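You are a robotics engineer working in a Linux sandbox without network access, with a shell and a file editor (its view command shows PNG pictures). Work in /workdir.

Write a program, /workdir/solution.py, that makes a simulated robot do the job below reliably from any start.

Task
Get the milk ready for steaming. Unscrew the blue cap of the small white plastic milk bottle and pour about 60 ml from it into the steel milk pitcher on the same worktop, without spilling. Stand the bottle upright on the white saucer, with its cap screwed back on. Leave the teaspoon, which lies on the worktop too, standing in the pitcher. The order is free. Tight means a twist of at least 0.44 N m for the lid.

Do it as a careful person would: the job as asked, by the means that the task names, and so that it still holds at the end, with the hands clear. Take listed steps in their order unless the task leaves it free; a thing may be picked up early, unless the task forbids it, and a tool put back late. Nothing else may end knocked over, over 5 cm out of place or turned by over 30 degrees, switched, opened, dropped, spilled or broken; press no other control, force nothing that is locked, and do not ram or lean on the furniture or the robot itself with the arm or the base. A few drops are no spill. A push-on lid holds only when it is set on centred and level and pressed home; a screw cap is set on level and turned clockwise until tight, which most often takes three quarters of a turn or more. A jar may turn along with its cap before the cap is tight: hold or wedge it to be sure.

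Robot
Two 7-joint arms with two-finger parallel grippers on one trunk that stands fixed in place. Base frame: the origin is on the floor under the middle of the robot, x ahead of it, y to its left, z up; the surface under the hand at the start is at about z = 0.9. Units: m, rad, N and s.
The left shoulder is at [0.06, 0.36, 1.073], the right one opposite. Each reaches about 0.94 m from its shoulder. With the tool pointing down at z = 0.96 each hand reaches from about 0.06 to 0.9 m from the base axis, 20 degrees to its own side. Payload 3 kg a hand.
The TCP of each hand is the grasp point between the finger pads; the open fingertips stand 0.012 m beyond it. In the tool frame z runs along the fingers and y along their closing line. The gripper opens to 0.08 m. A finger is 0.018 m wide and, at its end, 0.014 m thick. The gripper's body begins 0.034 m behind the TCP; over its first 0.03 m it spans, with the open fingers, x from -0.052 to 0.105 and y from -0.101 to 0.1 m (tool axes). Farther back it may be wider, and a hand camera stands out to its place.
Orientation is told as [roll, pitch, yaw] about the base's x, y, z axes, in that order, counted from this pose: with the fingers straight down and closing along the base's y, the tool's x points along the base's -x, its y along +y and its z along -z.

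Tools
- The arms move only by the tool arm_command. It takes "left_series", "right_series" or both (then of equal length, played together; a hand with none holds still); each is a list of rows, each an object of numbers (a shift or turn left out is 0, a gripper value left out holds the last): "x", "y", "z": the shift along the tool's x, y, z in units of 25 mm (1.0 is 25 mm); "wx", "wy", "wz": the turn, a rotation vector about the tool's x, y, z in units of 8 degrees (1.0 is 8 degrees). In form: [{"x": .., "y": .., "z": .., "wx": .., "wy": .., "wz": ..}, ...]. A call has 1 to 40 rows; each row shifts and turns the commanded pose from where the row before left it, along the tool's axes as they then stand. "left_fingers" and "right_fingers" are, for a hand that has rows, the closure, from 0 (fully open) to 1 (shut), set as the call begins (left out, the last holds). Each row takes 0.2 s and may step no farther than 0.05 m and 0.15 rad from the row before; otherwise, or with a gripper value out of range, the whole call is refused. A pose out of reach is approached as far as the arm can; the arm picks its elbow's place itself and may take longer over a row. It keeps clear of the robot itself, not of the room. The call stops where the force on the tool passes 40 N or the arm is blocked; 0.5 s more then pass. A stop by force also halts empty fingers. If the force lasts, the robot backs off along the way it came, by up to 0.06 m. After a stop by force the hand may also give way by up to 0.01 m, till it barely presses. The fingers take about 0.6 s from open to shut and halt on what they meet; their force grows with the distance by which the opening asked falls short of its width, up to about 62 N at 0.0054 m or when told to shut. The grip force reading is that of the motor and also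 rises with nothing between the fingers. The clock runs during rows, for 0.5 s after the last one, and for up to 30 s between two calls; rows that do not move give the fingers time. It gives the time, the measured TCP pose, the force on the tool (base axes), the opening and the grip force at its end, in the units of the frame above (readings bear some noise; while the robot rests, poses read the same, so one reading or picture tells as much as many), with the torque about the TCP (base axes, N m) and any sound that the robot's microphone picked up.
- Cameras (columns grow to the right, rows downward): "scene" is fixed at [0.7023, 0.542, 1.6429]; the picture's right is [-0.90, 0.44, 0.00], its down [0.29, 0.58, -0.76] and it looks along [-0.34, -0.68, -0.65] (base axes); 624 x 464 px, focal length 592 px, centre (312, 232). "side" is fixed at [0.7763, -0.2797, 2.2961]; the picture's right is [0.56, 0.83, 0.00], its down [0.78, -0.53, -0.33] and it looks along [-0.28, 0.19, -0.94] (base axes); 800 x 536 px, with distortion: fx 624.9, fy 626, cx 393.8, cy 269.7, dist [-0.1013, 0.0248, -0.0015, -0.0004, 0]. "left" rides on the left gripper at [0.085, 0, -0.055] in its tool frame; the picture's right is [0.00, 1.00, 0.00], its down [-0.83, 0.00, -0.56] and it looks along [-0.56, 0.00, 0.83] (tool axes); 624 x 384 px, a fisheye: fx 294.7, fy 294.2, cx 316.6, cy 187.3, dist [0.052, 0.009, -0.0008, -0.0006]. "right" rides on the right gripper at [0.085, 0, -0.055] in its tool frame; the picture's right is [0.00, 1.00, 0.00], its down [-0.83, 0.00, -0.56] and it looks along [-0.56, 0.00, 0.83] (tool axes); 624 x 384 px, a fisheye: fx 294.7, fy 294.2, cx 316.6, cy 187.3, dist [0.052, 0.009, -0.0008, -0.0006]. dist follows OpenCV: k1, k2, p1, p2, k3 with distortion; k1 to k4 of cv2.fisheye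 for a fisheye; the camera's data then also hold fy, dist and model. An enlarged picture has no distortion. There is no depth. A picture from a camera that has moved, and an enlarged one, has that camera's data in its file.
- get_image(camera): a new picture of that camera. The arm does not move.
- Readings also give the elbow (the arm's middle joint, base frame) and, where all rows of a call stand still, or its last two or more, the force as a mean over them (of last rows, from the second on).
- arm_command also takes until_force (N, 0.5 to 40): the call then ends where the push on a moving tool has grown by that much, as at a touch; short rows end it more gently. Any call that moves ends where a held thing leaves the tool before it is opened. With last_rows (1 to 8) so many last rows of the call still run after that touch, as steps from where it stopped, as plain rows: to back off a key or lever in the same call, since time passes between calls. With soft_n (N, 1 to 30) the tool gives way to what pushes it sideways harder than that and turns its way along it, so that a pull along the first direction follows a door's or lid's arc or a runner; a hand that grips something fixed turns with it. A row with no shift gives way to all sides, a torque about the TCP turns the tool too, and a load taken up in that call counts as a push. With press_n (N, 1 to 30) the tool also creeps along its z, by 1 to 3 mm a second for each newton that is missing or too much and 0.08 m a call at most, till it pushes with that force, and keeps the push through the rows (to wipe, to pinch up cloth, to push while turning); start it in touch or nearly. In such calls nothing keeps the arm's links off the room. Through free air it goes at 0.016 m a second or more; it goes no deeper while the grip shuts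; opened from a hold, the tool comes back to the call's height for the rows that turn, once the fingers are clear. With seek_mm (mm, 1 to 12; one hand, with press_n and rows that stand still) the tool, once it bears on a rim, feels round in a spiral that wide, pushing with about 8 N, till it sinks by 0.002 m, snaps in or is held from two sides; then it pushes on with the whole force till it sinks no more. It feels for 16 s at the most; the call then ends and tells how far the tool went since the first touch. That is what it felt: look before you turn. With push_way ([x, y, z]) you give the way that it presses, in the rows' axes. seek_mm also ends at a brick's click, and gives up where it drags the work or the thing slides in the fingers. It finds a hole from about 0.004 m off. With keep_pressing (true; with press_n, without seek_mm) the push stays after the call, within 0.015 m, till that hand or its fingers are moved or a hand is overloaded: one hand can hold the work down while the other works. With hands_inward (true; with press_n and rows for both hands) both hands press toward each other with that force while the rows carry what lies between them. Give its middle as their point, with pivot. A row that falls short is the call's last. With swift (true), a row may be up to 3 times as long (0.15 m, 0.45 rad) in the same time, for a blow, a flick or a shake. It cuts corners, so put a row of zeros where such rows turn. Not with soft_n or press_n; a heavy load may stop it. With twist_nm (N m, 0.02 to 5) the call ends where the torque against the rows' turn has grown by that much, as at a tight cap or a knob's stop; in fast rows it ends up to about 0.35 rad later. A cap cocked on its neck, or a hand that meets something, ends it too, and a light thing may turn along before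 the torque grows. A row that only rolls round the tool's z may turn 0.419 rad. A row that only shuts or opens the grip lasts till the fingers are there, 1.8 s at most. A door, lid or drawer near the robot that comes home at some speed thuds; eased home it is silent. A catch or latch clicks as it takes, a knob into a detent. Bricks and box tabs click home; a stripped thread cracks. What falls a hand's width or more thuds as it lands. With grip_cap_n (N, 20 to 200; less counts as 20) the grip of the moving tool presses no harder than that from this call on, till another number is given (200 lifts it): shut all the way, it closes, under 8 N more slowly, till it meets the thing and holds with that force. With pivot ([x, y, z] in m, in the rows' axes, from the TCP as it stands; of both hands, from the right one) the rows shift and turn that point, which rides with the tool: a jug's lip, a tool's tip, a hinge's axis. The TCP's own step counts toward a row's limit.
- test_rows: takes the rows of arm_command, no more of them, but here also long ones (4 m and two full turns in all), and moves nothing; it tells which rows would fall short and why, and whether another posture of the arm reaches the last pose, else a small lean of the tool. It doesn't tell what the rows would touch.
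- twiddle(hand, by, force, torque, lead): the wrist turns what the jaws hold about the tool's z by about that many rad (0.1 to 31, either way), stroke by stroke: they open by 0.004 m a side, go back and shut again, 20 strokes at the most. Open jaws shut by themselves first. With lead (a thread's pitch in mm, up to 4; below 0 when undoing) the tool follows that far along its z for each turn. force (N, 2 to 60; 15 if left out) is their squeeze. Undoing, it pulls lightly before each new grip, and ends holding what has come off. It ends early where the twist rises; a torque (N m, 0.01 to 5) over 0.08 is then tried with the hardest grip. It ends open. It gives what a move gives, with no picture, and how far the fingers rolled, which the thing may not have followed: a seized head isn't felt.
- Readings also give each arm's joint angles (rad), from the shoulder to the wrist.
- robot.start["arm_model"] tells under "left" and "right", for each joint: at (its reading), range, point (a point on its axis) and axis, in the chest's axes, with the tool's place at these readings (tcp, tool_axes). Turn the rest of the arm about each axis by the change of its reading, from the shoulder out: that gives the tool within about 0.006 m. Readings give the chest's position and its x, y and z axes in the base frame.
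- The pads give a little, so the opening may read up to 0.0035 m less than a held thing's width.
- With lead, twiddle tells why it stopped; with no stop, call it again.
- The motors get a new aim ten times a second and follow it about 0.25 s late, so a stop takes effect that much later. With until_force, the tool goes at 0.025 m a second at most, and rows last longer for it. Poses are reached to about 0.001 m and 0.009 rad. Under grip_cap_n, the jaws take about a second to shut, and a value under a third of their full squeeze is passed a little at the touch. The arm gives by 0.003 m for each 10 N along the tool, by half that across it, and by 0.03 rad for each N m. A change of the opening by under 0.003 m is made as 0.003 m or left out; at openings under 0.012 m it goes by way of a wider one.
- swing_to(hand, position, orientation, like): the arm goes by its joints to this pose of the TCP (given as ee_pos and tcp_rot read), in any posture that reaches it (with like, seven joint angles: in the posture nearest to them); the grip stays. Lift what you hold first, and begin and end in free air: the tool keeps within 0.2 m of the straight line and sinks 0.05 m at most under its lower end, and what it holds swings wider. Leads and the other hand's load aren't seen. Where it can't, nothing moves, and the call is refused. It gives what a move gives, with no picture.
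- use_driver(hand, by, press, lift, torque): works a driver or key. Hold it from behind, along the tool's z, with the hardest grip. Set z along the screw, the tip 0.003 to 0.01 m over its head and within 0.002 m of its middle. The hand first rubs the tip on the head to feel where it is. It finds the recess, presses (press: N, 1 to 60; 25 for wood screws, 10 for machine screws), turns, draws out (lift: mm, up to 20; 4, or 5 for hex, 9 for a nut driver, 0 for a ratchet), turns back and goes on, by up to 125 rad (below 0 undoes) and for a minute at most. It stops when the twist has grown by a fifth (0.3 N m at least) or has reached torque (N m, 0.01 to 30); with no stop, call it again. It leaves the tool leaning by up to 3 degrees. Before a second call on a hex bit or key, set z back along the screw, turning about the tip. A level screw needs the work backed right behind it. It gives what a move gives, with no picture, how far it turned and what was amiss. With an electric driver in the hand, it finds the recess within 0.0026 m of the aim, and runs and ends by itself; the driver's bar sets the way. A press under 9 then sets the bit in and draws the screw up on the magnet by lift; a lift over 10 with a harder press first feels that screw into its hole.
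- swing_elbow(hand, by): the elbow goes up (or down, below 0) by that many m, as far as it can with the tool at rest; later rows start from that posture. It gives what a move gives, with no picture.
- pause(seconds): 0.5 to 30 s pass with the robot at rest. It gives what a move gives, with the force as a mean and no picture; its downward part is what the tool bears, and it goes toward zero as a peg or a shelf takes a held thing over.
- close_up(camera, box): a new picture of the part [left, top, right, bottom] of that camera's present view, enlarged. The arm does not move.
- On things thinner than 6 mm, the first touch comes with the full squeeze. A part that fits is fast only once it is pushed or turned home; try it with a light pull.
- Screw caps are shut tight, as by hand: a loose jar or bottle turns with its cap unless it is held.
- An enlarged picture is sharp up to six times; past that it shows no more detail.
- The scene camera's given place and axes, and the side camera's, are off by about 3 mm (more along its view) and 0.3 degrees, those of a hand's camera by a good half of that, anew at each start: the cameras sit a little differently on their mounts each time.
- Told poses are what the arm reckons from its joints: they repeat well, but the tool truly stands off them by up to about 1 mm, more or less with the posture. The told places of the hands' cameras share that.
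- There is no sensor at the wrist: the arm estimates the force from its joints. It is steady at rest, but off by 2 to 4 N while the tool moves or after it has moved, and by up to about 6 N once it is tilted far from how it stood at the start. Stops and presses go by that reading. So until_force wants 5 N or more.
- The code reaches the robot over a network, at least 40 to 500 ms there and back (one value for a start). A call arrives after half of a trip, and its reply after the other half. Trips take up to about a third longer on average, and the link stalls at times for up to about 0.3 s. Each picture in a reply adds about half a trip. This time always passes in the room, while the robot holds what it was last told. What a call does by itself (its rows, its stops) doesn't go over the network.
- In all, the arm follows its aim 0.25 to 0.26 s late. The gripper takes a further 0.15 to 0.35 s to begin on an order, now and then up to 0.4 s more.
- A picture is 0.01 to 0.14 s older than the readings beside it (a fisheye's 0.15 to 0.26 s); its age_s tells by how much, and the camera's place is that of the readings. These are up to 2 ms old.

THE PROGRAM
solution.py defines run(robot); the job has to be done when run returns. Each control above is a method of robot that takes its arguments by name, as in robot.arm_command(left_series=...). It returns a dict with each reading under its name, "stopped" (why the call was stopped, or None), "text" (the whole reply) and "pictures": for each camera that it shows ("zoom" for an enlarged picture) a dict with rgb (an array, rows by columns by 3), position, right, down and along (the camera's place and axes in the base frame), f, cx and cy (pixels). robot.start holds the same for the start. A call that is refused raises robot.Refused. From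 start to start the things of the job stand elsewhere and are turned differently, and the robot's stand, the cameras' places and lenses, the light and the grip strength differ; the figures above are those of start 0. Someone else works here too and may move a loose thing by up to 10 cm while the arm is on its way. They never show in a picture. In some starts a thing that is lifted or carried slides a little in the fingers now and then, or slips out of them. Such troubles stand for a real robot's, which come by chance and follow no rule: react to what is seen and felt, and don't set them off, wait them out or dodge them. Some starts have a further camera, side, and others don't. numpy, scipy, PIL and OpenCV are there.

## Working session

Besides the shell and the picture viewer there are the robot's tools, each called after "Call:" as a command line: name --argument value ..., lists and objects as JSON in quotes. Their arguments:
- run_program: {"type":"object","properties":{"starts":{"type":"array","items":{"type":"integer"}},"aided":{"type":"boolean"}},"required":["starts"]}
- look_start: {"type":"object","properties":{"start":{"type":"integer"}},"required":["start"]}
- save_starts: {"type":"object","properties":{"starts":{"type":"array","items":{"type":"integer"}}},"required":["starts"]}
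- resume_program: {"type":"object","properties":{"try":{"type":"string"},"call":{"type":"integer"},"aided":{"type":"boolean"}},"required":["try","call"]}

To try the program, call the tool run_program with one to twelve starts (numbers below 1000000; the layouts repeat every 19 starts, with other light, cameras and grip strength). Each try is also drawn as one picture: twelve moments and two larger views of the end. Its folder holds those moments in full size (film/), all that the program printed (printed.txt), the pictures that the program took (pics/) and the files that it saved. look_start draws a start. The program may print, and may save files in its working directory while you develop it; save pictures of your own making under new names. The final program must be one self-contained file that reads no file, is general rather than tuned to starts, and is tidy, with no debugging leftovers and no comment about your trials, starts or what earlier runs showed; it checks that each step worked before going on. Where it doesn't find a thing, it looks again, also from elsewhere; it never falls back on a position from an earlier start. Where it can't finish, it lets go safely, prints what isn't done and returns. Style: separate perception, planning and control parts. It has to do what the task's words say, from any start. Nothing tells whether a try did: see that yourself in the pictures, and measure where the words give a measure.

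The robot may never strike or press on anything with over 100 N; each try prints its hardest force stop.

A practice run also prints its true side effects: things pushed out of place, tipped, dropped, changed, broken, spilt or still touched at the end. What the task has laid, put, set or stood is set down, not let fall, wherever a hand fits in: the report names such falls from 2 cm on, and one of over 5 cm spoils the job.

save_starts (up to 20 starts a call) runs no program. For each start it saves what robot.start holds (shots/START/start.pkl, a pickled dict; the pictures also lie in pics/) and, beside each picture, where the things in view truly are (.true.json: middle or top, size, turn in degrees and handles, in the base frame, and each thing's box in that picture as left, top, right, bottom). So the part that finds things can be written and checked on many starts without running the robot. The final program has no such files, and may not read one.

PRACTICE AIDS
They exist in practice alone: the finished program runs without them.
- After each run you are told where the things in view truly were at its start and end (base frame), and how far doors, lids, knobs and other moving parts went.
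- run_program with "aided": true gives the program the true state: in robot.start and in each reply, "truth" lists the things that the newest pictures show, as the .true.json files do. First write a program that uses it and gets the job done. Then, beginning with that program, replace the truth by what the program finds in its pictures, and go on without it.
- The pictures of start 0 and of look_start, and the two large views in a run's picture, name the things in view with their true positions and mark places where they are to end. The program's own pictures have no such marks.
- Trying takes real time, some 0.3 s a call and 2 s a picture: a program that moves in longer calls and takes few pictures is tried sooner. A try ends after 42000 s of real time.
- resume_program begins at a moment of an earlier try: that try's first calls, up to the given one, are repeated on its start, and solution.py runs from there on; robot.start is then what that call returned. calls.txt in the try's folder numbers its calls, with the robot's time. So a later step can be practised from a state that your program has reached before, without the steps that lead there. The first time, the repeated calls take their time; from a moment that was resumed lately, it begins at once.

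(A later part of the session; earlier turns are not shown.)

```bash
cd /workdir/dev; ls; wc -l s_*.py wrap.py; cat build.sh; cat s_a.py s_b.py
```

```text
build.sh
common.py
e1.py
e2.py
e2r.py
e3b.py
e3r.py
e4r.py
e5r.py
f1.py
f2.py
f3.py
f4.py
f5.py
geo.py
k1.py
k2.py
kin0.py
lib0.py
mont.py
mp.py
out
s_a.py
s_b.py
s_c.py
s_d.py
s_e.py
s_f.py
t0.py
t1.py
t2.py
t3.py
t4.py
t5.py
t6.py
t7.py
t8.py
v1.py
v2.py
v3.py
v4.py
vol.py
wrap.py
  108 s_a.py
  166 s_b.py
  179 s_c.py
  319 s_d.py
  119 s_e.py
  318 s_f.py
   63 wrap.py
 1272 total
#!/bin/bash
# build.sh [extra dev files...]  (no args = final, clean)
cd /workdir/dev; cat s_?.py "$@" > ../solution.py; python3 -c "import ast;ast.parse(open('/workdir/solution.py').read())"; wc -l ../solution.py
"""Get the milk ready for steaming.

The left hand lifts the bottle by its cap and the right hand takes its body. The left hand unscrews
the cap and watches the level in the pitcher while the right hand pours. The cap is screwed on again,
the bottle is stood on the saucer and the teaspoon is stood in the pitcher.

Parts: geometry, perception (pictures to places), planning (places to poses), control (poses to
motion) and the job, which strings them together. Units are m, rad, N and ml, in the base frame.
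"""
import itertools

import cv2
import numpy as np
from scipy.optimize import least_squares
from scipy.spatial.transform import Rotation

# ======================================================================================= geometry

X, Y, Z = np.eye(3)
DOWN = np.diag([-1.0, 1.0, -1.0])
HANDS = ('left', 'right')
TABLE = 0.9


def unit(vector):
    return vector / np.linalg.norm(vector)


def level(angle):
    """The horizontal unit vector (or vectors) at this bearing."""
    return np.stack([np.cos(angle), np.sin(angle), np.zeros_like(angle, dtype=float)], -1)


def bearing(vector):
    return np.arctan2(vector[1], vector[0])


def wrap(angle):
    return (angle + np.pi) % (2 * np.pi) - np.pi


def turn(axis, angle):
    return Rotation.from_rotvec(np.asarray(axis, float) * angle).as_matrix()


def at_height(point, z):
    return np.array([point[0], point[1], z])


def apart(first, second):
    """The distance between two points as seen from above."""
    return np.hypot(first[0] - second[0], first[1] - second[1])


def pose_at(position, heading=0.0, pitch=0.0, roll=0.0):
    """A tool pose as six numbers that can be blended: position, heading and tilt.

    With no tilt the fingers point down and the camera looks along the heading; pitch swings the
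    fingers that way too."""
    return np.r_[position, heading, roll, -pitch]


def axes_of(pose):
    return turn(Z, pose[3]) @ turn([pose[4], pose[5], 0], 1.0) @ DOWN


def pose_of(position, axes, heading_near):
    _, _, z, w = Rotation.from_matrix(axes @ DOWN).as_quat()
    heading = heading_near + wrap(2 * np.arctan2(z, w) - heading_near)
    return np.r_[position, heading, Rotation.from_matrix(turn(Z, -heading) @ axes @ DOWN).as_rotvec()[:2]]


def shifted(pose, shift):
    return pose + np.r_[shift, 0, 0, 0]


def to_base(pose, local):
    return pose[:3] + local @ axes_of(pose).T


def to_tool(pose, point):
    return (point - pose[:3]) @ axes_of(pose)


def steps_between(first, second, stride, swing):
    change = second - first
    angle = abs(change[3]) + np.linalg.norm(change[4:])
    return max(1, int(np.ceil(max(np.linalg.norm(change[:3]) / stride, angle / swing))))


def balls_at(pose, balls):
    """Balls (x, y, z, radius) that ride with the tool, in the base frame."""
    return np.c_[to_base(pose, balls[:, :3]), balls[:, 3]]


def finger_balls(gap):
    return np.array([(0, side * (gap / 2 + out), z, radius) for side in (1, -1)
                     for out, z, radius in ((0.007, 0.004, 0.011), (0.009, -0.008, 0.012),
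                                            (0.016, -0.02, 0.012), (0.02, -0.031, 0.012))])


HAND_BALLS = np.array(
    [(0, y, -0.056, 0.025) for y in np.linspace(-0.08, 0.08, 7)]
    + [(0, y, -0.088, 0.033) for y in np.linspace(-0.072, 0.072, 5)]
    + [(-0.035, 0, -0.07, 0.026), (0.055, 0, -0.09, 0.015), (0.092, 0, -0.066, 0.026),
       (0, 0.06, -0.125, 0.04), (0, -0.06, -0.125, 0.04), (0, 0, -0.14, 0.05), (0, 0, -0.2, 0.055)])


# ===================================================================================== perception

def blur(image, sigma):
    return cv2.GaussianBlur(image, (0, 0), sigma)


class View:
    """A picture with its camera's place and lens. `trim` corrects the camera's mounting."""

    def __init__(self, picture, camera, trim):
        self.picture, self.camera = picture, camera
        self.mount(trim)
        rgb = picture['rgb'].astype(np.float32)
        self.grey = np.log(rgb.mean(2) + 10)
        self.blue = (rgb[..., 2] - rgb[..., 0]) / (rgb[..., 2] + rgb[..., 0] + 20)
        self.free = np.zeros(self.grey.shape, np.uint8)
        self.free[2:-2, 2:-2] = 1

    def mount(self, trim):
        axes = np.array([self.picture[key] for key in ('right', 'down', 'along')], float).T
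        self.position = np.asarray(self.picture['position'], float) + axes @ trim[:3]
        self.axes = axes @ turn(trim[3:], 1.0)

    def hide(self, balls):
        """Leaves out the parts of the picture that these balls (x, y, z, radius) cover."""
        for ball in balls:
            way = ball[:3] - self.position
            reach = np.linalg.norm(way)
            if reach > 1.1 * ball[3] and way @ self.axes[:, 2] > ball[3] * (self.picture.get('model') != 'fisheye'):
                across = unit(np.cross(way, self.axes[:, 2] + 0.01 * self.axes[:, 0]))
                circle = level(np.arange(0, 2 * np.pi, 0.3))[:, :2] @ [across, np.cross(way / reach, across)]
                edge = self.project(ball[:3] + circle * ball[3] / np.sqrt(1 - (ball[3] / reach) ** 2))
                cv2.fillPoly(self.free, [np.clip(edge, -1e4, 1e4).astype(np.int32)], 0)
        return self

    def project(self, points):
        lens = self.picture
        x, y, z = np.moveaxis((points - self.position) @ self.axes, -1, 0)
        if lens.get('model') == 'fisheye':
            radius = np.hypot(x, y)
            angle = np.arctan2(radius, z)
            scale = angle * np.polyval([*lens['dist'][::-1], 1.0], angle ** 2) / np.maximum(radius, 1e-9)
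        else:
            scale = 1 / np.maximum(z, 1e-6)
        return np.stack([lens['cx'] + lens['f'] * x * scale,
                         lens['cy'] + lens.get('fy', lens['f']) * y * scale], -1)

    def sample(self, image, points):
        """The image's values at a 2-D array of points, and which of these are in sight."""
        pixels = np.clip(self.project(points), -1e4, 1e4).astype(np.float32)
        values = cv2.remap(image, pixels, None, cv2.INTER_LINEAR, borderMode=cv2.BORDER_REPLICATE)
        return values, cv2.remap(self.free, pixels, None, cv2.INTER_NEAREST) > 0

    def pixel_size(self, point):
        return np.linalg.norm(point - self.position) / self.picture['f']


class Grid:
    """A horizontal raster with rows along x and columns along y."""

    def __init__(self, low, high, step):
        self.low, self.step = np.array(low[:2], float), step
        self.xy = np.stack(np.meshgrid(*[np.arange(a, b, step) for a, b in zip(low[:2], high)],
                                       indexing='ij'), -1)
        self.shape = self.xy.shape[:2]

    def points(self, z):
        return np.dstack([self.xy, np.full(self.shape, z)])

    def cells(self, points):
        index = np.rint((points[..., :2] - self.low) / self.step).astype(int)
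        return tuple(np.moveaxis(np.clip(index, 0, np.array(self.shape) - 1), -1, 0))


WORKTOP = Grid((0.2, -0.7), (1.1, 0.6), 0.0015)


def grain(view):
    """The worktop's speckle as this view would show it from straight above, at unit contrast."""
    flat, inside = view.sample(view.grey, WORKTOP.points(TABLE))
    band = blur(flat, 1.2) - blur(flat, 4)
    return band / np.sqrt(blur(band * band, 4) + 1e-4) * cv2.erode(inside.astype(np.uint8), np.ones((7, 7)))


def match_grain(first, second, half=14, reach=7):
    """Pairs of raster cells at which two grain images show the same patch."""
    pairs = []
    edge = half + reach
    for row, col in itertools.product(*[range(edge, size - edge, 3 * half) for size in first.shape]):
        patch = first[row - half:row + half + 1, col - half:col + half + 1]
        window = second[row - edge:row + edge + 1, col - edge:col + edge + 1]
        if not (patch.all() and window.all()):
            continue
        score = cv2.matchTemplate(window, patch, cv2.TM_CCOEFF_NORMED)
        i, j = np.unravel_index(score.argmax(), score.shape)
        if score[i, j] > 0.6 and 0 < i < 2 * reach and 0 < j < 2 * reach:
            shift = [i + vertex(*score[i - 1:i + 2, j]), j + vertex(*score[i, j - 1:j + 2])]
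            pairs.append([(row, col), np.add((row, col), shift) - reach])
    return np.reshape(pairs, (-1, 2, 2))


def vertex(before, peak, after):
    """Where, from -0.5 to 0.5, the parabola through three samples peaks."""
    return np.clip(0.5 * (after - before) / np.maximum(2 * peak - before - after, 1e-9), -0.5, 0.5)


def calibrate(views):
    """The mounting error of each hand camera, from patches of the worktop seen in several views."""
    grains = [grain(view) for view in views]
    owners, spots = [], []
    for i, j in itertools.combinations(range(len(views)), 2):
        pairs = match_grain(grains[i], grains[j])
        owners += [(i, j)] * len(pairs)
        spots += list(WORKTOP.low + pairs * WORKTOP.step)
    if len(spots) < 50:
        return {hand: np.zeros(6) for hand in HANDS}
    owners = np.array(owners)
    spots = np.dstack([spots, np.full(owners.shape, TABLE)])
    spread = np.r_[np.tile([0.002] * 3 + [0.003] * 3, 2), np.tile([0.0003] * 3 + [0.0005] * 3, len(views))]
    rays = spots - np.array([view.position for view in views])[owners]

    def misfit(scaled):
        errors = (scaled * spread).reshape(-1, 6)
        origins, turns = [], []
        for view, own in zip(views, errors[2:]):
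            trim = errors[HANDS.index(view.camera)] + own
            origins.append(view.position + view.axes @ trim[:3])
            turns.append(view.axes @ trim[3:])
        origin, ray = np.array(origins)[owners], rays + np.cross(np.array(turns)[owners], rays)
        hit = origin[..., :2] + ray[..., :2] * (TABLE - origin[..., 2:]) / ray[..., 2:]
        gap = (hit[:, 0] - hit[:, 1]).ravel() / 0.0005
        return np.r_[gap / (1 + gap ** 2) ** 0.25, scaled]

    errors = least_squares(misfit, np.zeros(len(spread))).x * spread
    return dict(zip(HANDS, errors[:12].reshape(2, 6)))


def disc(radius):
    size = 2 * int(radius / WORKTOP.step) + 1
    return cv2.getStructuringElement(cv2.MORPH_ELLIPSE, (size, size))


def map_worktop(views, places):
    """Two maps of distances: to anything that isn't bare worktop, and to the clutter at its sides.

    The worktop is bare where two views from well apart show the same speckle."""
    grains = [grain(view) for view in views]
    power = [blur(image * image, 6) + 0.1 for image in grains]
    agreement = np.zeros(WORKTOP.shape, np.float32)
    for i, j in itertools.combinations(range(len(views)), 2):
        if np.linalg.norm(views[i].position - views[j].position) > 0.1:
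            agreement = np.maximum(agreement, blur(grains[i] * grains[j], 6) / np.sqrt(power[i] * power[j]))
    taken = cv2.morphologyEx((agreement < 0.55).astype(np.uint8), cv2.MORPH_CLOSE, disc(0.018))
    taken = cv2.morphologyEx(taken, cv2.MORPH_OPEN, disc(0.013))
    for place in places:
        taken[np.linalg.norm(WORKTOP.xy - place[:2], axis=-1) < 0.07] = 0
    central = np.abs(WORKTOP.xy[0, :, 1]) < 0.25
    deep = cv2.erode((taken[:, central].mean(1, keepdims=True) < 0.3).astype(np.uint8), np.ones((21, 1)),
                     borderValue=0)
    taken[:np.argmax(deep)] = 1
    _, labels = cv2.connectedComponents(taken * np.maximum.accumulate(deep))
    clutter = np.isin(labels, labels[:, [0, -1]]) & (labels > 0)
    return [cv2.distanceTransform(1 - mask.astype(np.uint8), cv2.DIST_L2, 5) * WORKTOP.step
            for mask in (taken, clutter)]
```

```bash
cd /workdir/dev; cat s_c.py s_d.py
```

```text
CAP_RADIUS, CAP_HEIGHT, CAP_TOP = 0.021, 0.016, 0.156
RIM_RADIUS, RIM_HEIGHT = 0.031, 0.097
SAUCER_RADIUS, SAUCER_HEIGHT = 0.06, 0.017
ROUND_TOPS = {'bottle': (CAP_RADIUS, CAP_TOP), 'pitcher': (RIM_RADIUS, RIM_HEIGHT),
              'saucer': (SAUCER_RADIUS, SAUCER_HEIGHT)}


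def ring(radius, z, angles=np.linspace(-np.pi, np.pi, 90, endpoint=False)):
    return level(angles) * np.reshape(radius, (-1, 1)) + z * Z


def rim(start, end, count):
    """A stretch of the pitcher's rim; the spout is at angle 0."""
    angles = np.linspace(start, end, count)
    return ring(np.interp(np.degrees(np.abs(wrap(angles))), [0, 5, 10, 15, 20, 25, 32],
                          [0.0388, 0.0382, 0.0366, 0.0346, 0.033, 0.032, 0.0309]), RIM_HEIGHT, angles)


def spoon_height(along):
    """How high a lying spoon is, so far from its middle toward the bowl."""
    return np.interp(along, [-0.07, -0.055, -0.04, 0.018, 0.07], [0.002, 0.002, 0.0035, 0.013, 0.0105])


def spoon_half_width(along):
    return np.maximum(np.interp(along, [-0.06, -0.03, 0.018], [0.0042, 0.0037, 0.0018]),
                      0.0141 * np.sqrt(np.clip(1 - ((along - 0.0487) / 0.0217) ** 2, 0, 1)))


def spoon_edges(start, end, count):
    along = np.linspace(start, end, count)
    return [np.stack([along, side * spoon_half_width(along), spoon_height(along)], -1) for side in (1, -1)]


# The edges that each thing shows, in its own frame, grouped in parts that must all be seen.
OUTLINES = {
    'bottle': [[ring(CAP_RADIUS - 0.0003, CAP_TOP - 0.0003)]],
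    'saucer': [[ring(SAUCER_RADIUS, SAUCER_HEIGHT)]],
    'pitcher': [[rim(0.5, 2 * np.pi - 0.5, 90)], [rim(-0.5, 0.5, 30)]],
    'spoon': [spoon_edges(-0.066, -0.026, 20), spoon_edges(-0.024, 0.018, 20), spoon_edges(0.029, 0.069, 24)],
}


def edge_field(image, sigma):
    """Edge directions as doubled angles, of length near 1 where an edge outdoes the usual texture."""
    down, across = np.gradient(blur(image, sigma))
    power = down ** 2 + across ** 2
    usual = np.median(np.r_[power[power > 1e-9], 1e-9])
    field = np.dstack([across ** 2 - down ** 2, 2 * across * down]) / (power + 4 * usual)[..., None]
    return field.astype(np.float32)


def fine_detail(view):
    """Contrast finer than the worktop's speckle, as polished steel shows it."""
    power = blur((blur(view.grey, 0.7) - blur(view.grey, 1.6)) ** 2, 1.5)
    return np.log1p(power / (np.median(power) + 1e-9))


def colour_fit(name, view):
    """From 0 to 1 for each pixel: how well its colour suits the thing's top."""
    if name == 'bottle':
        return np.clip(view.blue / 0.2, 0, 1)
    if name == 'saucer':
        return np.clip((view.grey - np.float32(np.percentile(view.grey, 20))) / 0.6, 0, 1)
    return np.ones_like(view.grey)


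def mosaic(views, plane, feature, sharpness):
    """The mean of a feature over the views that see each point, the closest views counting most."""
    total, weights = 0, 1e-3
    for view in views:
        reach = np.linalg.norm(plane - view.position, axis=-1)
        seen = view.sample(view.grey, plane)[1]
        weight = (seen * (0.001 * view.picture['f'] / reach) ** sharpness)[..., None]
        total, weights = total + np.atleast_3d(feature(view)) * weight, weights + weight
    return (total / weights).astype(np.float32)


def round_top_score(name, views, grid):
    radius, height = ROUND_TOPS[name]
    plane = grid.points(TABLE + height)
    field = mosaic(views, plane, lambda view: edge_field(view.sample(view.grey, plane)[0], 0.7), 2)
    colour = mosaic(views, plane, lambda view: view.sample(colour_fit(name, view), plane)[0], 2)
    cells = np.arange(-int(radius / grid.step) - 4, int(radius / grid.step) + 5)
    offset = cells[None] + 1j * cells[:, None]
    band = np.exp(-0.5 * (np.abs(offset) - radius / grid.step) ** 2)
    kernel = band / band.sum() * np.exp(2j * np.angle(offset))
    edges = cv2.filter2D(field[..., 0], -1, kernel.real) + cv2.filter2D(field[..., 1], -1, kernel.imag)
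    return edges * blur(colour, 0.4 * radius / grid.step) ** 2, np.zeros(grid.shape)


def spoon_score(views, grid):
    """A spoon is a shiny bowl and a shiny handle with plain worktop around them."""
    plane = grid.points(TABLE + 0.008)
    detail = mosaic(views, plane, lambda view: view.sample(fine_detail(view), plane)[0], 4)[..., 0]
    across, along = np.meshgrid(*[np.arange(-0.09, 0.0901, grid.step)] * 2)
    yaws = np.arange(-np.pi, np.pi, np.pi / 36)
    scores = []
    for yaw in yaws:
        u, v = along * np.cos(yaw) + across * np.sin(yaw), across * np.cos(yaw) - along * np.sin(yaw)
        outside = np.maximum(np.abs(v) - spoon_half_width(u), np.abs(u) - 0.07)
        masks = [(outside < 0) & (u > 0.028), (outside < 0.001) & (u < 0.028),
                 (outside > 0.008) & (outside < 0.018)]
        bowl, handle, around = [cv2.filter2D(detail, -1, mask / mask.sum()) for mask in masks]
        scores.append(np.minimum(bowl - around, 2 * (handle - around)))
    return np.max(scores, 0), yaws[np.argmax(scores, 0)]


def search(name, views, low, high, count=4):
    """The likeliest places (x, y, z, yaw) of a thing on the worktop between two corners."""
    grid = Grid(np.subtract(low[:2], 0.09), np.add(high[:2], 0.09), 0.002 if name == 'spoon' else 0.00125)
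    score, yaws = spoon_score(views, grid) if name == 'spoon' else round_top_score(name, views, grid)
    score[((grid.xy < low[:2]) | (grid.xy > high[:2])).any(-1)] = -1
    places = []
    for _ in range(count):
        cell = np.unravel_index(score.argmax(), score.shape)
        places.append(np.r_[grid.xy[cell], TABLE, yaws[cell]])
        score[np.linalg.norm(grid.xy - grid.xy[cell], axis=-1) < 0.04] = -1
    return places


def edge_support(view, field, lines, turns, origins):
    """For each pose of these lines, how well the picture's edges run along them."""
    points = np.concatenate(lines) @ turns.transpose(0, 2, 1) + origins[:, None]
    tangents = np.concatenate([np.gradient(line, axis=0) for line in lines]) @ turns.transpose(0, 2, 1)
    way = view.project(points + 0.1 * tangents) - view.project(points)
    doubled = 2 * np.arctan2(way[..., 1], way[..., 0])
    edges, inside = view.sample(field, points)
    along = -(edges[..., 0] * np.cos(doubled) + edges[..., 1] * np.sin(doubled))
    return (along * inside).sum(1) / np.maximum(inside.sum(1), 0.5 * inside.shape[1])


def refine(name, view, place):
    """The place near this one at which a thing's outline fits a close view, and how well (0 to 1)."""
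    field = edge_field(view.grey, 0.8)
    pixel = view.pixel_size(place[:3] + Z * OUTLINES[name][0][0][0, 2])

    def fit(places, tolerance, parts=OUTLINES[name]):
        turns = Rotation.from_rotvec(places[:, 3:] * Z).as_matrix()
        soft = blur(field, max(tolerance / pixel, 0.8))
        scores = [edge_support(view, soft, lines, turns, places[:, :3]) for lines in parts]
        return 0.5 * (np.mean(scores, 0) + np.min(scores, 0))

    for step, reach in (0.001, 7), (0.0005, 3), (0.0002, 3):
        shifts = np.arange(-reach, reach + 1) * step
        swings = np.arange(-5, 6) * step / 0.05 if name == 'spoon' else [0]
        places = place + np.array(list(itertools.product(shifts, shifts, [0], swings)))
        place = places[fit(places, 0.6 * step, OUTLINES[name][:1 if name == 'pitcher' else None]).argmax()]
    if name == 'pitcher':
        places = place + np.outer(np.radians(np.arange(360)), [0, 0, 0, 1])
        place = places[fit(places, 0.0004).argmax()]
    colour, seen = view.sample(colour_fit(name, view), place[:3] + OUTLINES[name][0][0][None] * [0.8, 0.8, 1])
    return place, fit(place[None], 0)[0] * (colour * seen).sum() / max(seen.sum(), 1)


def wall_radius(height):
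    """The pitcher's inner radius at this height over the worktop."""
    return np.interp(height, [0.02, 0.048, 0.08, RIM_HEIGHT], [0.0405, 0.0368, 0.031, 0.0304])


def milk_below(height):
    """The ml that the pitcher holds up to this height, give or take a constant."""
    heights = np.linspace(0, height, 200)
    return np.mean(np.pi * wall_radius(heights) ** 2) * height * 1e6


def milk_level(view, pitcher, low, high):
    """The height, between two bounds, of the line where the milk meets the pitcher's far wall."""
    heights = np.arange(low - 0.002, high + 0.002, 0.0001)
    angles = bearing(pitcher[:3] - view.position) + np.radians(np.linspace(-60, 60, 120))
    wall = pitcher[:3] + level(angles) * wall_radius(heights)[:, None, None] + heights[:, None, None] * Z
    grey, seen = view.sample(view.grey, wall)
    sight = view.position - wall
    crossing = wall + sight * (pitcher[2] + RIM_HEIGHT - wall[..., 2:]) / sight[..., 2:]
    seen &= np.linalg.norm((crossing - pitcher[:3])[..., :2], axis=-1) < RIM_RADIUS - 0.003
    slope = np.gradient(cv2.GaussianBlur(grey, (0, 0), sigmaX=3, sigmaY=3), axis=0)
    score = ((np.tanh(np.abs(slope) / 0.015) * seen).sum(1) / np.maximum(seen.sum(1), 30))[20:-20]
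    return heights[20 + score.argmax()], score.max()


# ======================================================================================= planning

BOTTLE_HEIGHT, LIP_RADIUS = 0.153, 0.018
BOTTLE_PROFILE = ([0, 0.1, 0.112, 0.123, 0.133, 0.139, 0.14, BOTTLE_HEIGHT],
                  [0.036, 0.036, 0.033, 0.027, 0.021, 0.021, LIP_RADIUS, LIP_RADIUS])
CAP_GRASP = 0.151
CRUISE = 1.16
NO_LOAD = np.zeros((0, 4))
PARK = {'left': pose_at([0.42, 0.34, 1.38]), 'right': pose_at([0.42, -0.55, 1.37])}
STATION = pose_at([0.55, 0.0, 1.13], np.pi / 2, np.pi / 2)
LIP_IN_HAND = np.array([-0.092, 0, 0.0055])
SURVEY = [{'left': pose_at([x, 0.12, z], heading, pitch), 'right': pose_at([x, -0.22, z], -heading, pitch)}
          for x, z, heading, pitch in ((0.42, 1.27, 0, -0.35), (0.48, 1.28, 1.0, -0.2), (0.56, 1.24, 0, -0.25),
                                       (0.64, 1.25, -1.4, -0.3), (0.72, 1.19, 0, 0))]


def bottle_balls(lip, up):
    """Balls that cover a bottle with its mouth here and its axis along `up`."""
    return np.array([np.r_[lip - depth * up, radius] for depth, radius in (
        (0.006, 0.025), (0.022, 0.028), (0.05, 0.039), (0.075, 0.039), (0.1, 0.039), (0.128, 0.045))])


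def cylinders_of(name, place):
    """Upright cylinders (x, y, radius, top) that cover a thing."""
    parts = {'bottle': [(0, 0.037, 0.125), (0, 0.023, CAP_TOP)],
             'saucer': [(0, SAUCER_RADIUS, 0.018)],
             'pitcher': [(0, 0.042, 0.05), (0, 0.035, RIM_HEIGHT), (0.028, 0.012, RIM_HEIGHT),
                         (-0.046, 0.011, 0.095), (-0.066, 0.011, 0.09)],
             'spoon': [(along, 0.016, 0.014) for along in np.linspace(-0.056, 0.056, 5)]}[name]
    return [np.r_[(place[:3] + along * level(place[3]))[:2], radius, place[2] + top]
            for along, radius, top in parts]


class Room:
    """What is known of the worktop: where the four things are, and how much room there is."""

    def __init__(self, places, bare, open_space):
        self.places, self.bare, self.open_space = places, bare, open_space

    def clearance(self, balls, ignore=()):
        """The least distance from the balls to the things."""
        x, y, radius, top = np.array([part for name, place in self.places.items() if name not in ignore
                                      for part in cylinders_of(name, place)] + [(0, 0, 0, 0)]).T
        sideways = np.maximum(np.hypot(balls[:, :1] - x, balls[:, 1:2] - y) - radius, 0)
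        return (np.hypot(sideways, np.maximum(balls[:, 2:3] - top, 0)) - balls[:, 3:]).min()

    def crowding(self, balls):
        """A cost for coming near the clutter, whose height isn't known."""
        gap = self.open_space[WORKTOP.cells(balls)] - balls[:, 3]
        low = np.clip((1.26 - (balls[:, 2] - balls[:, 3])) / 0.12, 0, 1)
        return 12 * np.max(low * np.clip(1 - gap / 0.07, 0, None) ** 2)

    def free_spots(self, radius, ignore):
        """Bare spots in front of the robot with this much room around them."""
        spots = np.array(list(itertools.product(np.arange(0.42, 0.71, 0.04), np.arange(-0.24, 0.17, 0.04), [TABLE])))
        return [spot for spot in spots if self.bare[WORKTOP.cells(spot)] > radius
                and self.clearance(np.r_[spot, radius][None], ignore) > 0]


class Arm:
    """The kinematics of one arm."""

    def __init__(self, start, hand):
        model, chest = start['arm_model'][hand], np.array(start['chest axes']).T
        self.at = np.array(model['at'])
        self.low, self.high = np.array(model['range']).T
        self.points = np.array(model['point']) @ chest.T + start['chest position']
        self.spindles = np.array([unit(chest @ axis) for axis in model['axis']])
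        self.tcp = chest @ model['tcp'] + start['chest position']
        self.axes = Rotation.from_matrix(chest @ np.array(model['tool_axes']).T).as_matrix()
        self.shoulder = self.points[0]
        self.side = 1 if hand == 'left' else -1

    def forward(self, joints):
        turns = Rotation.from_rotvec(self.spindles * (joints - self.at)[:, None]).as_matrix()
        rotation, offset, points, spindles = np.eye(3), np.zeros(3), np.empty((7, 3)), np.empty((7, 3))
        for i in range(7):
            points[i], spindles[i] = rotation @ self.points[i] + offset, rotation @ self.spindles[i]
            rotation = rotation @ turns[i]
            offset = points[i] - rotation @ self.points[i]
        return rotation @ self.tcp + offset, rotation @ self.axes, points, spindles

    def inverse(self, pose, joints):
        """The joints near these that reach the pose, with the joints' places; None if there are none."""
        goal = axes_of(pose)
        for _ in range(12):
            tcp, axes, points, spindles = self.forward(joints)
            error = np.r_[pose[:3] - tcp, 0.3 * Rotation.from_matrix(goal @ axes.T).as_rotvec()]
            if np.linalg.norm(error) < 0.001:
                return joints, points
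            jacobian = np.vstack([np.cross(spindles, tcp - points).T, 0.3 * spindles.T])
            step = jacobian.T @ np.linalg.solve(jacobian @ jacobian.T + 2e-4 * np.eye(6), error)
            joints = np.clip(joints + step * min(1, 0.4 / np.abs(step).max()), self.low + 0.05, self.high - 0.05)
        return None

    def trace(self, joints, poses):
        """How strained the arm gets along these poses, and balls that cover its forearm on the way."""
        strain, balls = 0, []
        for pose in poses:
            solution = self.inverse(pose, joints)
            if solution is None:
                return None
            joints, points = solution
            margin = min((joints - self.low).min(), (self.high - joints).min(), joints[3] - 0.4)
            strain = max(strain, 3 * max(0, 1 - margin / 0.4) ** 2)
            balls += [np.r_[point, 0.065] for point in np.linspace(points[3], points[5], 6)]
        return strain, np.array(balls)

    def wound(self, pose):
        """The same pose, with its heading counted so that the wrist can turn to it."""
        middle = bearing(pose[:3] - self.shoulder) - self.side * np.pi / 4
        return np.r_[pose[:3], middle + wrap(pose[3] - middle), pose[4:]]

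    def stretch(self, pose):
        along = axes_of(pose)[:, 2]
        way = pose[:3] - 0.207 * along - self.shoulder
        return np.linalg.norm(way - 0.088 * unit(way - (way @ along) * along))

    def drawn_in(self, pose):
        """The pose, moved toward the shoulder as far as it takes to reach it with ease."""
        while self.stretch(pose) > 0.7 and apart(pose, self.shoulder) > 0.3:
            pose = shifted(pose, 0.005 * level(bearing(self.shoulder - pose[:3])))
        return pose

    def route(self, start, goal, height):
        """Poses that lead from one pose to another: up to this height, across and down."""
        if apart(start, goal) < 0.03 and np.abs(goal - start)[3:].max() < 0.3:
            return [goal]
        ends = [self.drawn_in(np.r_[at_height(pose, max(pose[2], height)), pose[3:]]) for pose in (start, goal)]
        return [ends[0]] * int(start[2] < height - 0.01) + [ends[1]] * int(goal[2] < height - 0.01) + [goal]


def densely(poses, stride=0.04, swing=0.2):
    return [poses[0]] + [pose for first, second in zip(poses, poses[1:])
                         for pose in np.linspace(first, second, steps_between(first, second, stride, swing) + 1)[1:]]


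class Option:
    """One way to do a step: the poses that a hand goes through, and what speaks against it."""

    def __init__(self, hand, poses, cost, load=NO_LOAD, gap=0.08, ignore=(), height=CRUISE, **details):
        self.hand, self.poses, self.cost = hand, poses, cost
        self.load, self.gap, self.ignore, self.height = load, gap, ignore, height
        self.__dict__.update(details)

    def balls(self, poses):
        own = np.vstack([HAND_BALLS, finger_balls(self.gap), self.load])
        return np.vstack([balls_at(pose, own) for pose in poses])


class Planner:
    """Chooses among the ways to do a step."""

    def __init__(self, start):
        self.arms = {hand: Arm(start, hand) for hand in HANDS}
        self.room = None

    def rank(self, options, state, avoid=NO_LOAD, enough=12):
        """The options that the arms can carry out from their present (pose, joints), best first."""
        rough = []
        for option in options:
            arm = self.arms[option.hand]
            if max(arm.stretch(pose) for pose in option.poses) > 0.716:
                continue
            unwind = arm.wound(option.poses[0]) - option.poses[0]
            option.poses = [pose + unwind for pose in option.poses]
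            balls = option.balls(densely(option.poses, 0.025))
            gap = self.room.clearance(balls, option.ignore)
            if len(avoid):
                reach = np.linalg.norm(balls[:, None, :3] - avoid[:, :3], axis=-1) - balls[:, 3:] - avoid[:, 3]
                gap = min(gap, reach.min() - 0.025)
            if gap > 0.002:
                option.cost += 6 * max(0, 1 - gap / 0.025) ** 2
                rough.append((option.cost + self.room.crowding(balls), option))
        ranked = []
        for least, option in sorted(rough, key=lambda entry: entry[0]):
            if len(ranked) >= enough and least > min(entry[0] for entry in ranked):
                break
            arm, (pose, joints) = self.arms[option.hand], state[option.hand]
            option.route = arm.route(pose, option.poses[0], option.height)
            path = densely([pose] + option.route + option.poses[1:])[1:]
            traced = arm.trace(joints, path)
            if traced is not None:
                strain, forearm = traced
                crowding = self.room.crowding(np.vstack([option.balls(path), forearm]))
                ranked.append((max(least, option.cost + crowding) + strain, option))
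        return [option for _, option in sorted(ranked, key=lambda entry: entry[0])]

    def facing(self, hand, point):
        return bearing(point[:3] - self.arms[hand].shoulder)

    def viewpoints(self, hand, name, height, load, attempt):
        """Poses from which a hand looks down at a thing, from another side at each attempt."""
        place = self.room.places[name]
        aside = (0, 0.09, -0.09)[attempt % 3]
        for swing in np.radians([0, 30, -30, 60, -60]):
            heading = self.facing(hand, place) + swing
            position = at_height(place, height) + aside * level(heading + np.pi / 2) + 0.01 * level(heading)
            yield Option(hand, [self.arms[hand].drawn_in(pose_at(position, heading))], abs(swing), load=load,
                         ignore=[name] + ['bottle'] * (len(load) > 0), height=height)

    # ---- the bottle, by its cap

    def cap_pitch(self, hand, *places):
        """The least pitch of the hand with which it reaches the cap at all these places, or None."""
        for pitch in 0, 0.25, 0.5:
            poses = [pose_at(at_height(place, place[2] + CAP_GRASP + 0.03), self.facing(hand, place), pitch)
                     for place in places]
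            if max(self.arms[hand].stretch(pose) for pose in poses) < 0.707:
                return pitch
        return None

    def cap_grasps(self, hand, pitch):
        bottle = self.room.places['bottle']
        for swing in np.radians([0, 25, -25, 50, -50, 80, -80]):
            grasp = pose_at(bottle[:3] + CAP_GRASP * Z, self.facing(hand, bottle) + swing, pitch)
            hover = self.arms[hand].drawn_in(shifted(grasp, 0.09 * Z))
            yield Option(hand, [hover, shifted(grasp, 0.03 * Z), grasp], abs(swing), ignore=['bottle'])

    def bottle_settings(self, hand, foot_in_hand, pitch, spots):
        """Ways to stand the bottle that hangs in this hand with its foot on one of the (spot, cost)."""
        for (spot, cost), swing in itertools.product(spots, np.radians([0, 30, -30, 60, -60])):
            end = pose_at(np.zeros(3), self.facing(hand, spot) + swing, pitch)
            end = shifted(end, spot - to_base(end, foot_in_hand))
            hover = self.arms[hand].drawn_in(shifted(end, 0.045 * Z))
            up = Z @ axes_of(end)
            yield Option(hand, [hover, shifted(end, 0.02 * Z), end], cost + abs(swing), gap=2 * CAP_RADIUS, spot=spot,
                         load=bottle_balls(foot_in_hand + BOTTLE_HEIGHT * up, up), ignore=['bottle', 'saucer'])

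    def carrying_height(self, start, end):
        """The lowest tool height at which a hanging bottle clears everything between two places."""
        for foot in TABLE + 0.045, TABLE + 0.13:
            balls = np.array([np.r_[at_height(point, foot + rise), 0.037] for rise in (0.02, 0.06)
                              for point in np.linspace(start[:3], end[:3], 12)])
            if self.room.clearance(balls, ['bottle', 'saucer']) > 0.06:
                break
        return foot + CAP_GRASP

    # ---- pouring

    def pour_pose(self, lip_in_hand, heading, tilt):
        """The pose that tilts the bottle so far, with its lip as low over the pitcher as is safe."""
        pitcher = self.room.places['pitcher']
        pose = pose_at(np.zeros(3), heading, np.pi / 2 - tilt)
        up = -axes_of(pose)[:, 0]
        spill = axes_of(pose)[:, 2] * LIP_RADIUS
        mouth = pitcher[:3] + RIM_HEIGHT * Z - 0.011 * level(heading) - spill
        walls = [ring(wall_radius(z) + 0.001, z) for z in np.arange(0.03, RIM_HEIGHT, 0.005)]
        handle = [(-x, y, 0.094) for x in np.arange(0.03, 0.078, 0.004) for y in (-0.008, 0, 0.008)]
        surface = pitcher[:3] + np.vstack(walls + [rim(-np.pi, np.pi, 120), handle]) @ turn(Z, pitcher[3]).T
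        for rise in np.arange(0.016, 0.2, 0.001):
            way = surface - mouth - rise * Z
            height = way @ up + BOTTLE_HEIGHT
            radial = np.linalg.norm(np.cross(way, up), axis=1) - np.interp(height, *BOTTLE_PROFILE)
            if np.hypot(np.maximum(radial, 0), np.maximum(np.maximum(-height, height - BOTTLE_HEIGHT), 0)).min() > 0.006:
                break
        return shifted(pose, mouth + rise * Z - to_base(pose, lip_in_hand)), rise

    def pours(self, lip_in_hand):
        pitcher = self.room.places['pitcher']
        for swing in np.radians(np.arange(10, 111, 10)):
            heading = self.facing('right', pitcher) + swing
            poses, rises = zip(*[self.pour_pose(lip_in_hand, heading, tilt) for tilt in np.radians([20, 40, 60, 80])])
            entry = pose_at(at_height(poses[0], STATION[2]), heading, np.pi / 2 - 0.15)
            yield Option('right', [entry, *poses], abs(swing - 1.0) + 200 * rises[2], gap=0.072,
                         ignore=['bottle', 'spoon'], height=STATION[2], heading=heading)

    def lookouts(self, pour_heading):
        """Poses of the left hand from which its camera sees the milk meet the pitcher's wall."""
        pitcher = self.room.places['pitcher']
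        for side, slope, reach in itertools.product(np.radians(np.arange(-105, 106, 15)), np.radians([52, 60]),
                                                    (0.27, 0.32)):
            way = level(pour_heading + side)
            eye = pitcher[:3] + 0.07 * Z + reach * (np.cos(slope) * way + np.sin(slope) * Z)
            pose = pose_at(np.zeros(3), bearing(-way), np.radians(68) - slope)
            spout = max(0, 1 - abs(wrap(bearing(-way) - pitcher[3])) / 1.0)
            cost = abs(abs(side) - 1.1) + spout + 4 * slope + 5 * reach
            yield Option('left', [shifted(pose, eye - to_base(pose, np.array([0.085, 0, -0.055])))], cost,
                         gap=2 * CAP_RADIUS, ignore=['bottle'], height=1.26)

    # ---- the spoon

    def spoon_grasps(self, hands, for_standing):
        """Pinches of the handle. For standing the spoon, the hand leans well back over its end."""
        spoon = self.room.places['spoon']
        if for_standing:
            ways = itertools.product([-0.032], [np.pi], np.radians([-35, -42, -28]), [0], np.radians([0, 15, -15, 30, -30]))
        else:
            ways = itertools.product([-0.02, -0.005, 0.01], [0, np.pi], np.radians([0, 15, -15, 30, -30]),
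                                     np.radians([0, 10, -10, 20, -20]), np.radians([0, 20, -20, 40, -40]))
        for hand, (along, flip, pitch, roll, skew) in itertools.product(hands, list(ways)):
            gap = 0.022 + 0.03 * abs(np.tan(skew))
            grasp = pose_at(np.zeros(3), spoon[3] + flip + skew, pitch, roll)
            tips = to_base(grasp, np.array(list(itertools.product((-0.009, 0.009), (-gap / 2 - 0.014, gap / 2 + 0.014), [0.012]))))
            pinch = to_base(grasp, np.array([0.009 * np.sign(pitch), 0, 0.012]))
            lift = 0.001 - tips[:, 2].min()
            if pinch[2] + lift > spoon_height(along) - 0.002:
                continue
            grasp = shifted(grasp, spoon[:3] + along * level(spoon[3]) - at_height(pinch, -lift))
            if (balls_at(grasp, HAND_BALLS) @ [0, 0, 1, -1]).min() < TABLE + 0.002:
                continue
            hover = self.arms[hand].drawn_in(shifted(grasp, 0.14 * Z))
            cost = 3 * abs(skew) + 4 * abs(roll) + 2 * abs(pitch + 0.61 * for_standing) + 10 * abs(along + 0.005)
            yield Option(hand, [hover, shifted(grasp, 0.02 * Z), grasp], cost, gap=gap, ignore=['spoon'],
                         skew=skew, along=along)

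    def spoon_standings(self, hand, tip_in_hand, way_in_hand):
        """Ways to stand the held spoon on the pitcher's floor; `way_in_hand` points to its tip."""
        pitcher, lean = self.room.places['pitcher'], np.radians(12)
        pitch = np.pi / 2 - np.arctan2(way_in_hand[2], way_in_hand[0]) - lean
        for swing in np.radians(np.arange(-180, 180, 20)):
            end = pose_at(np.zeros(3), self.facing(hand, pitcher) + swing, pitch)
            tip = pitcher[:3] + 0.005 * Z - 0.02 * level(end[3])
            end = shifted(end, tip - to_base(end, tip_in_hand))
            way = axes_of(end) @ way_in_hand
            yield Option(hand, [shifted(end, -0.125 * way), shifted(end, -0.012 * way), end], 0.3 * abs(swing),
                         gap=0.014, ignore=['spoon'], way=way)
```

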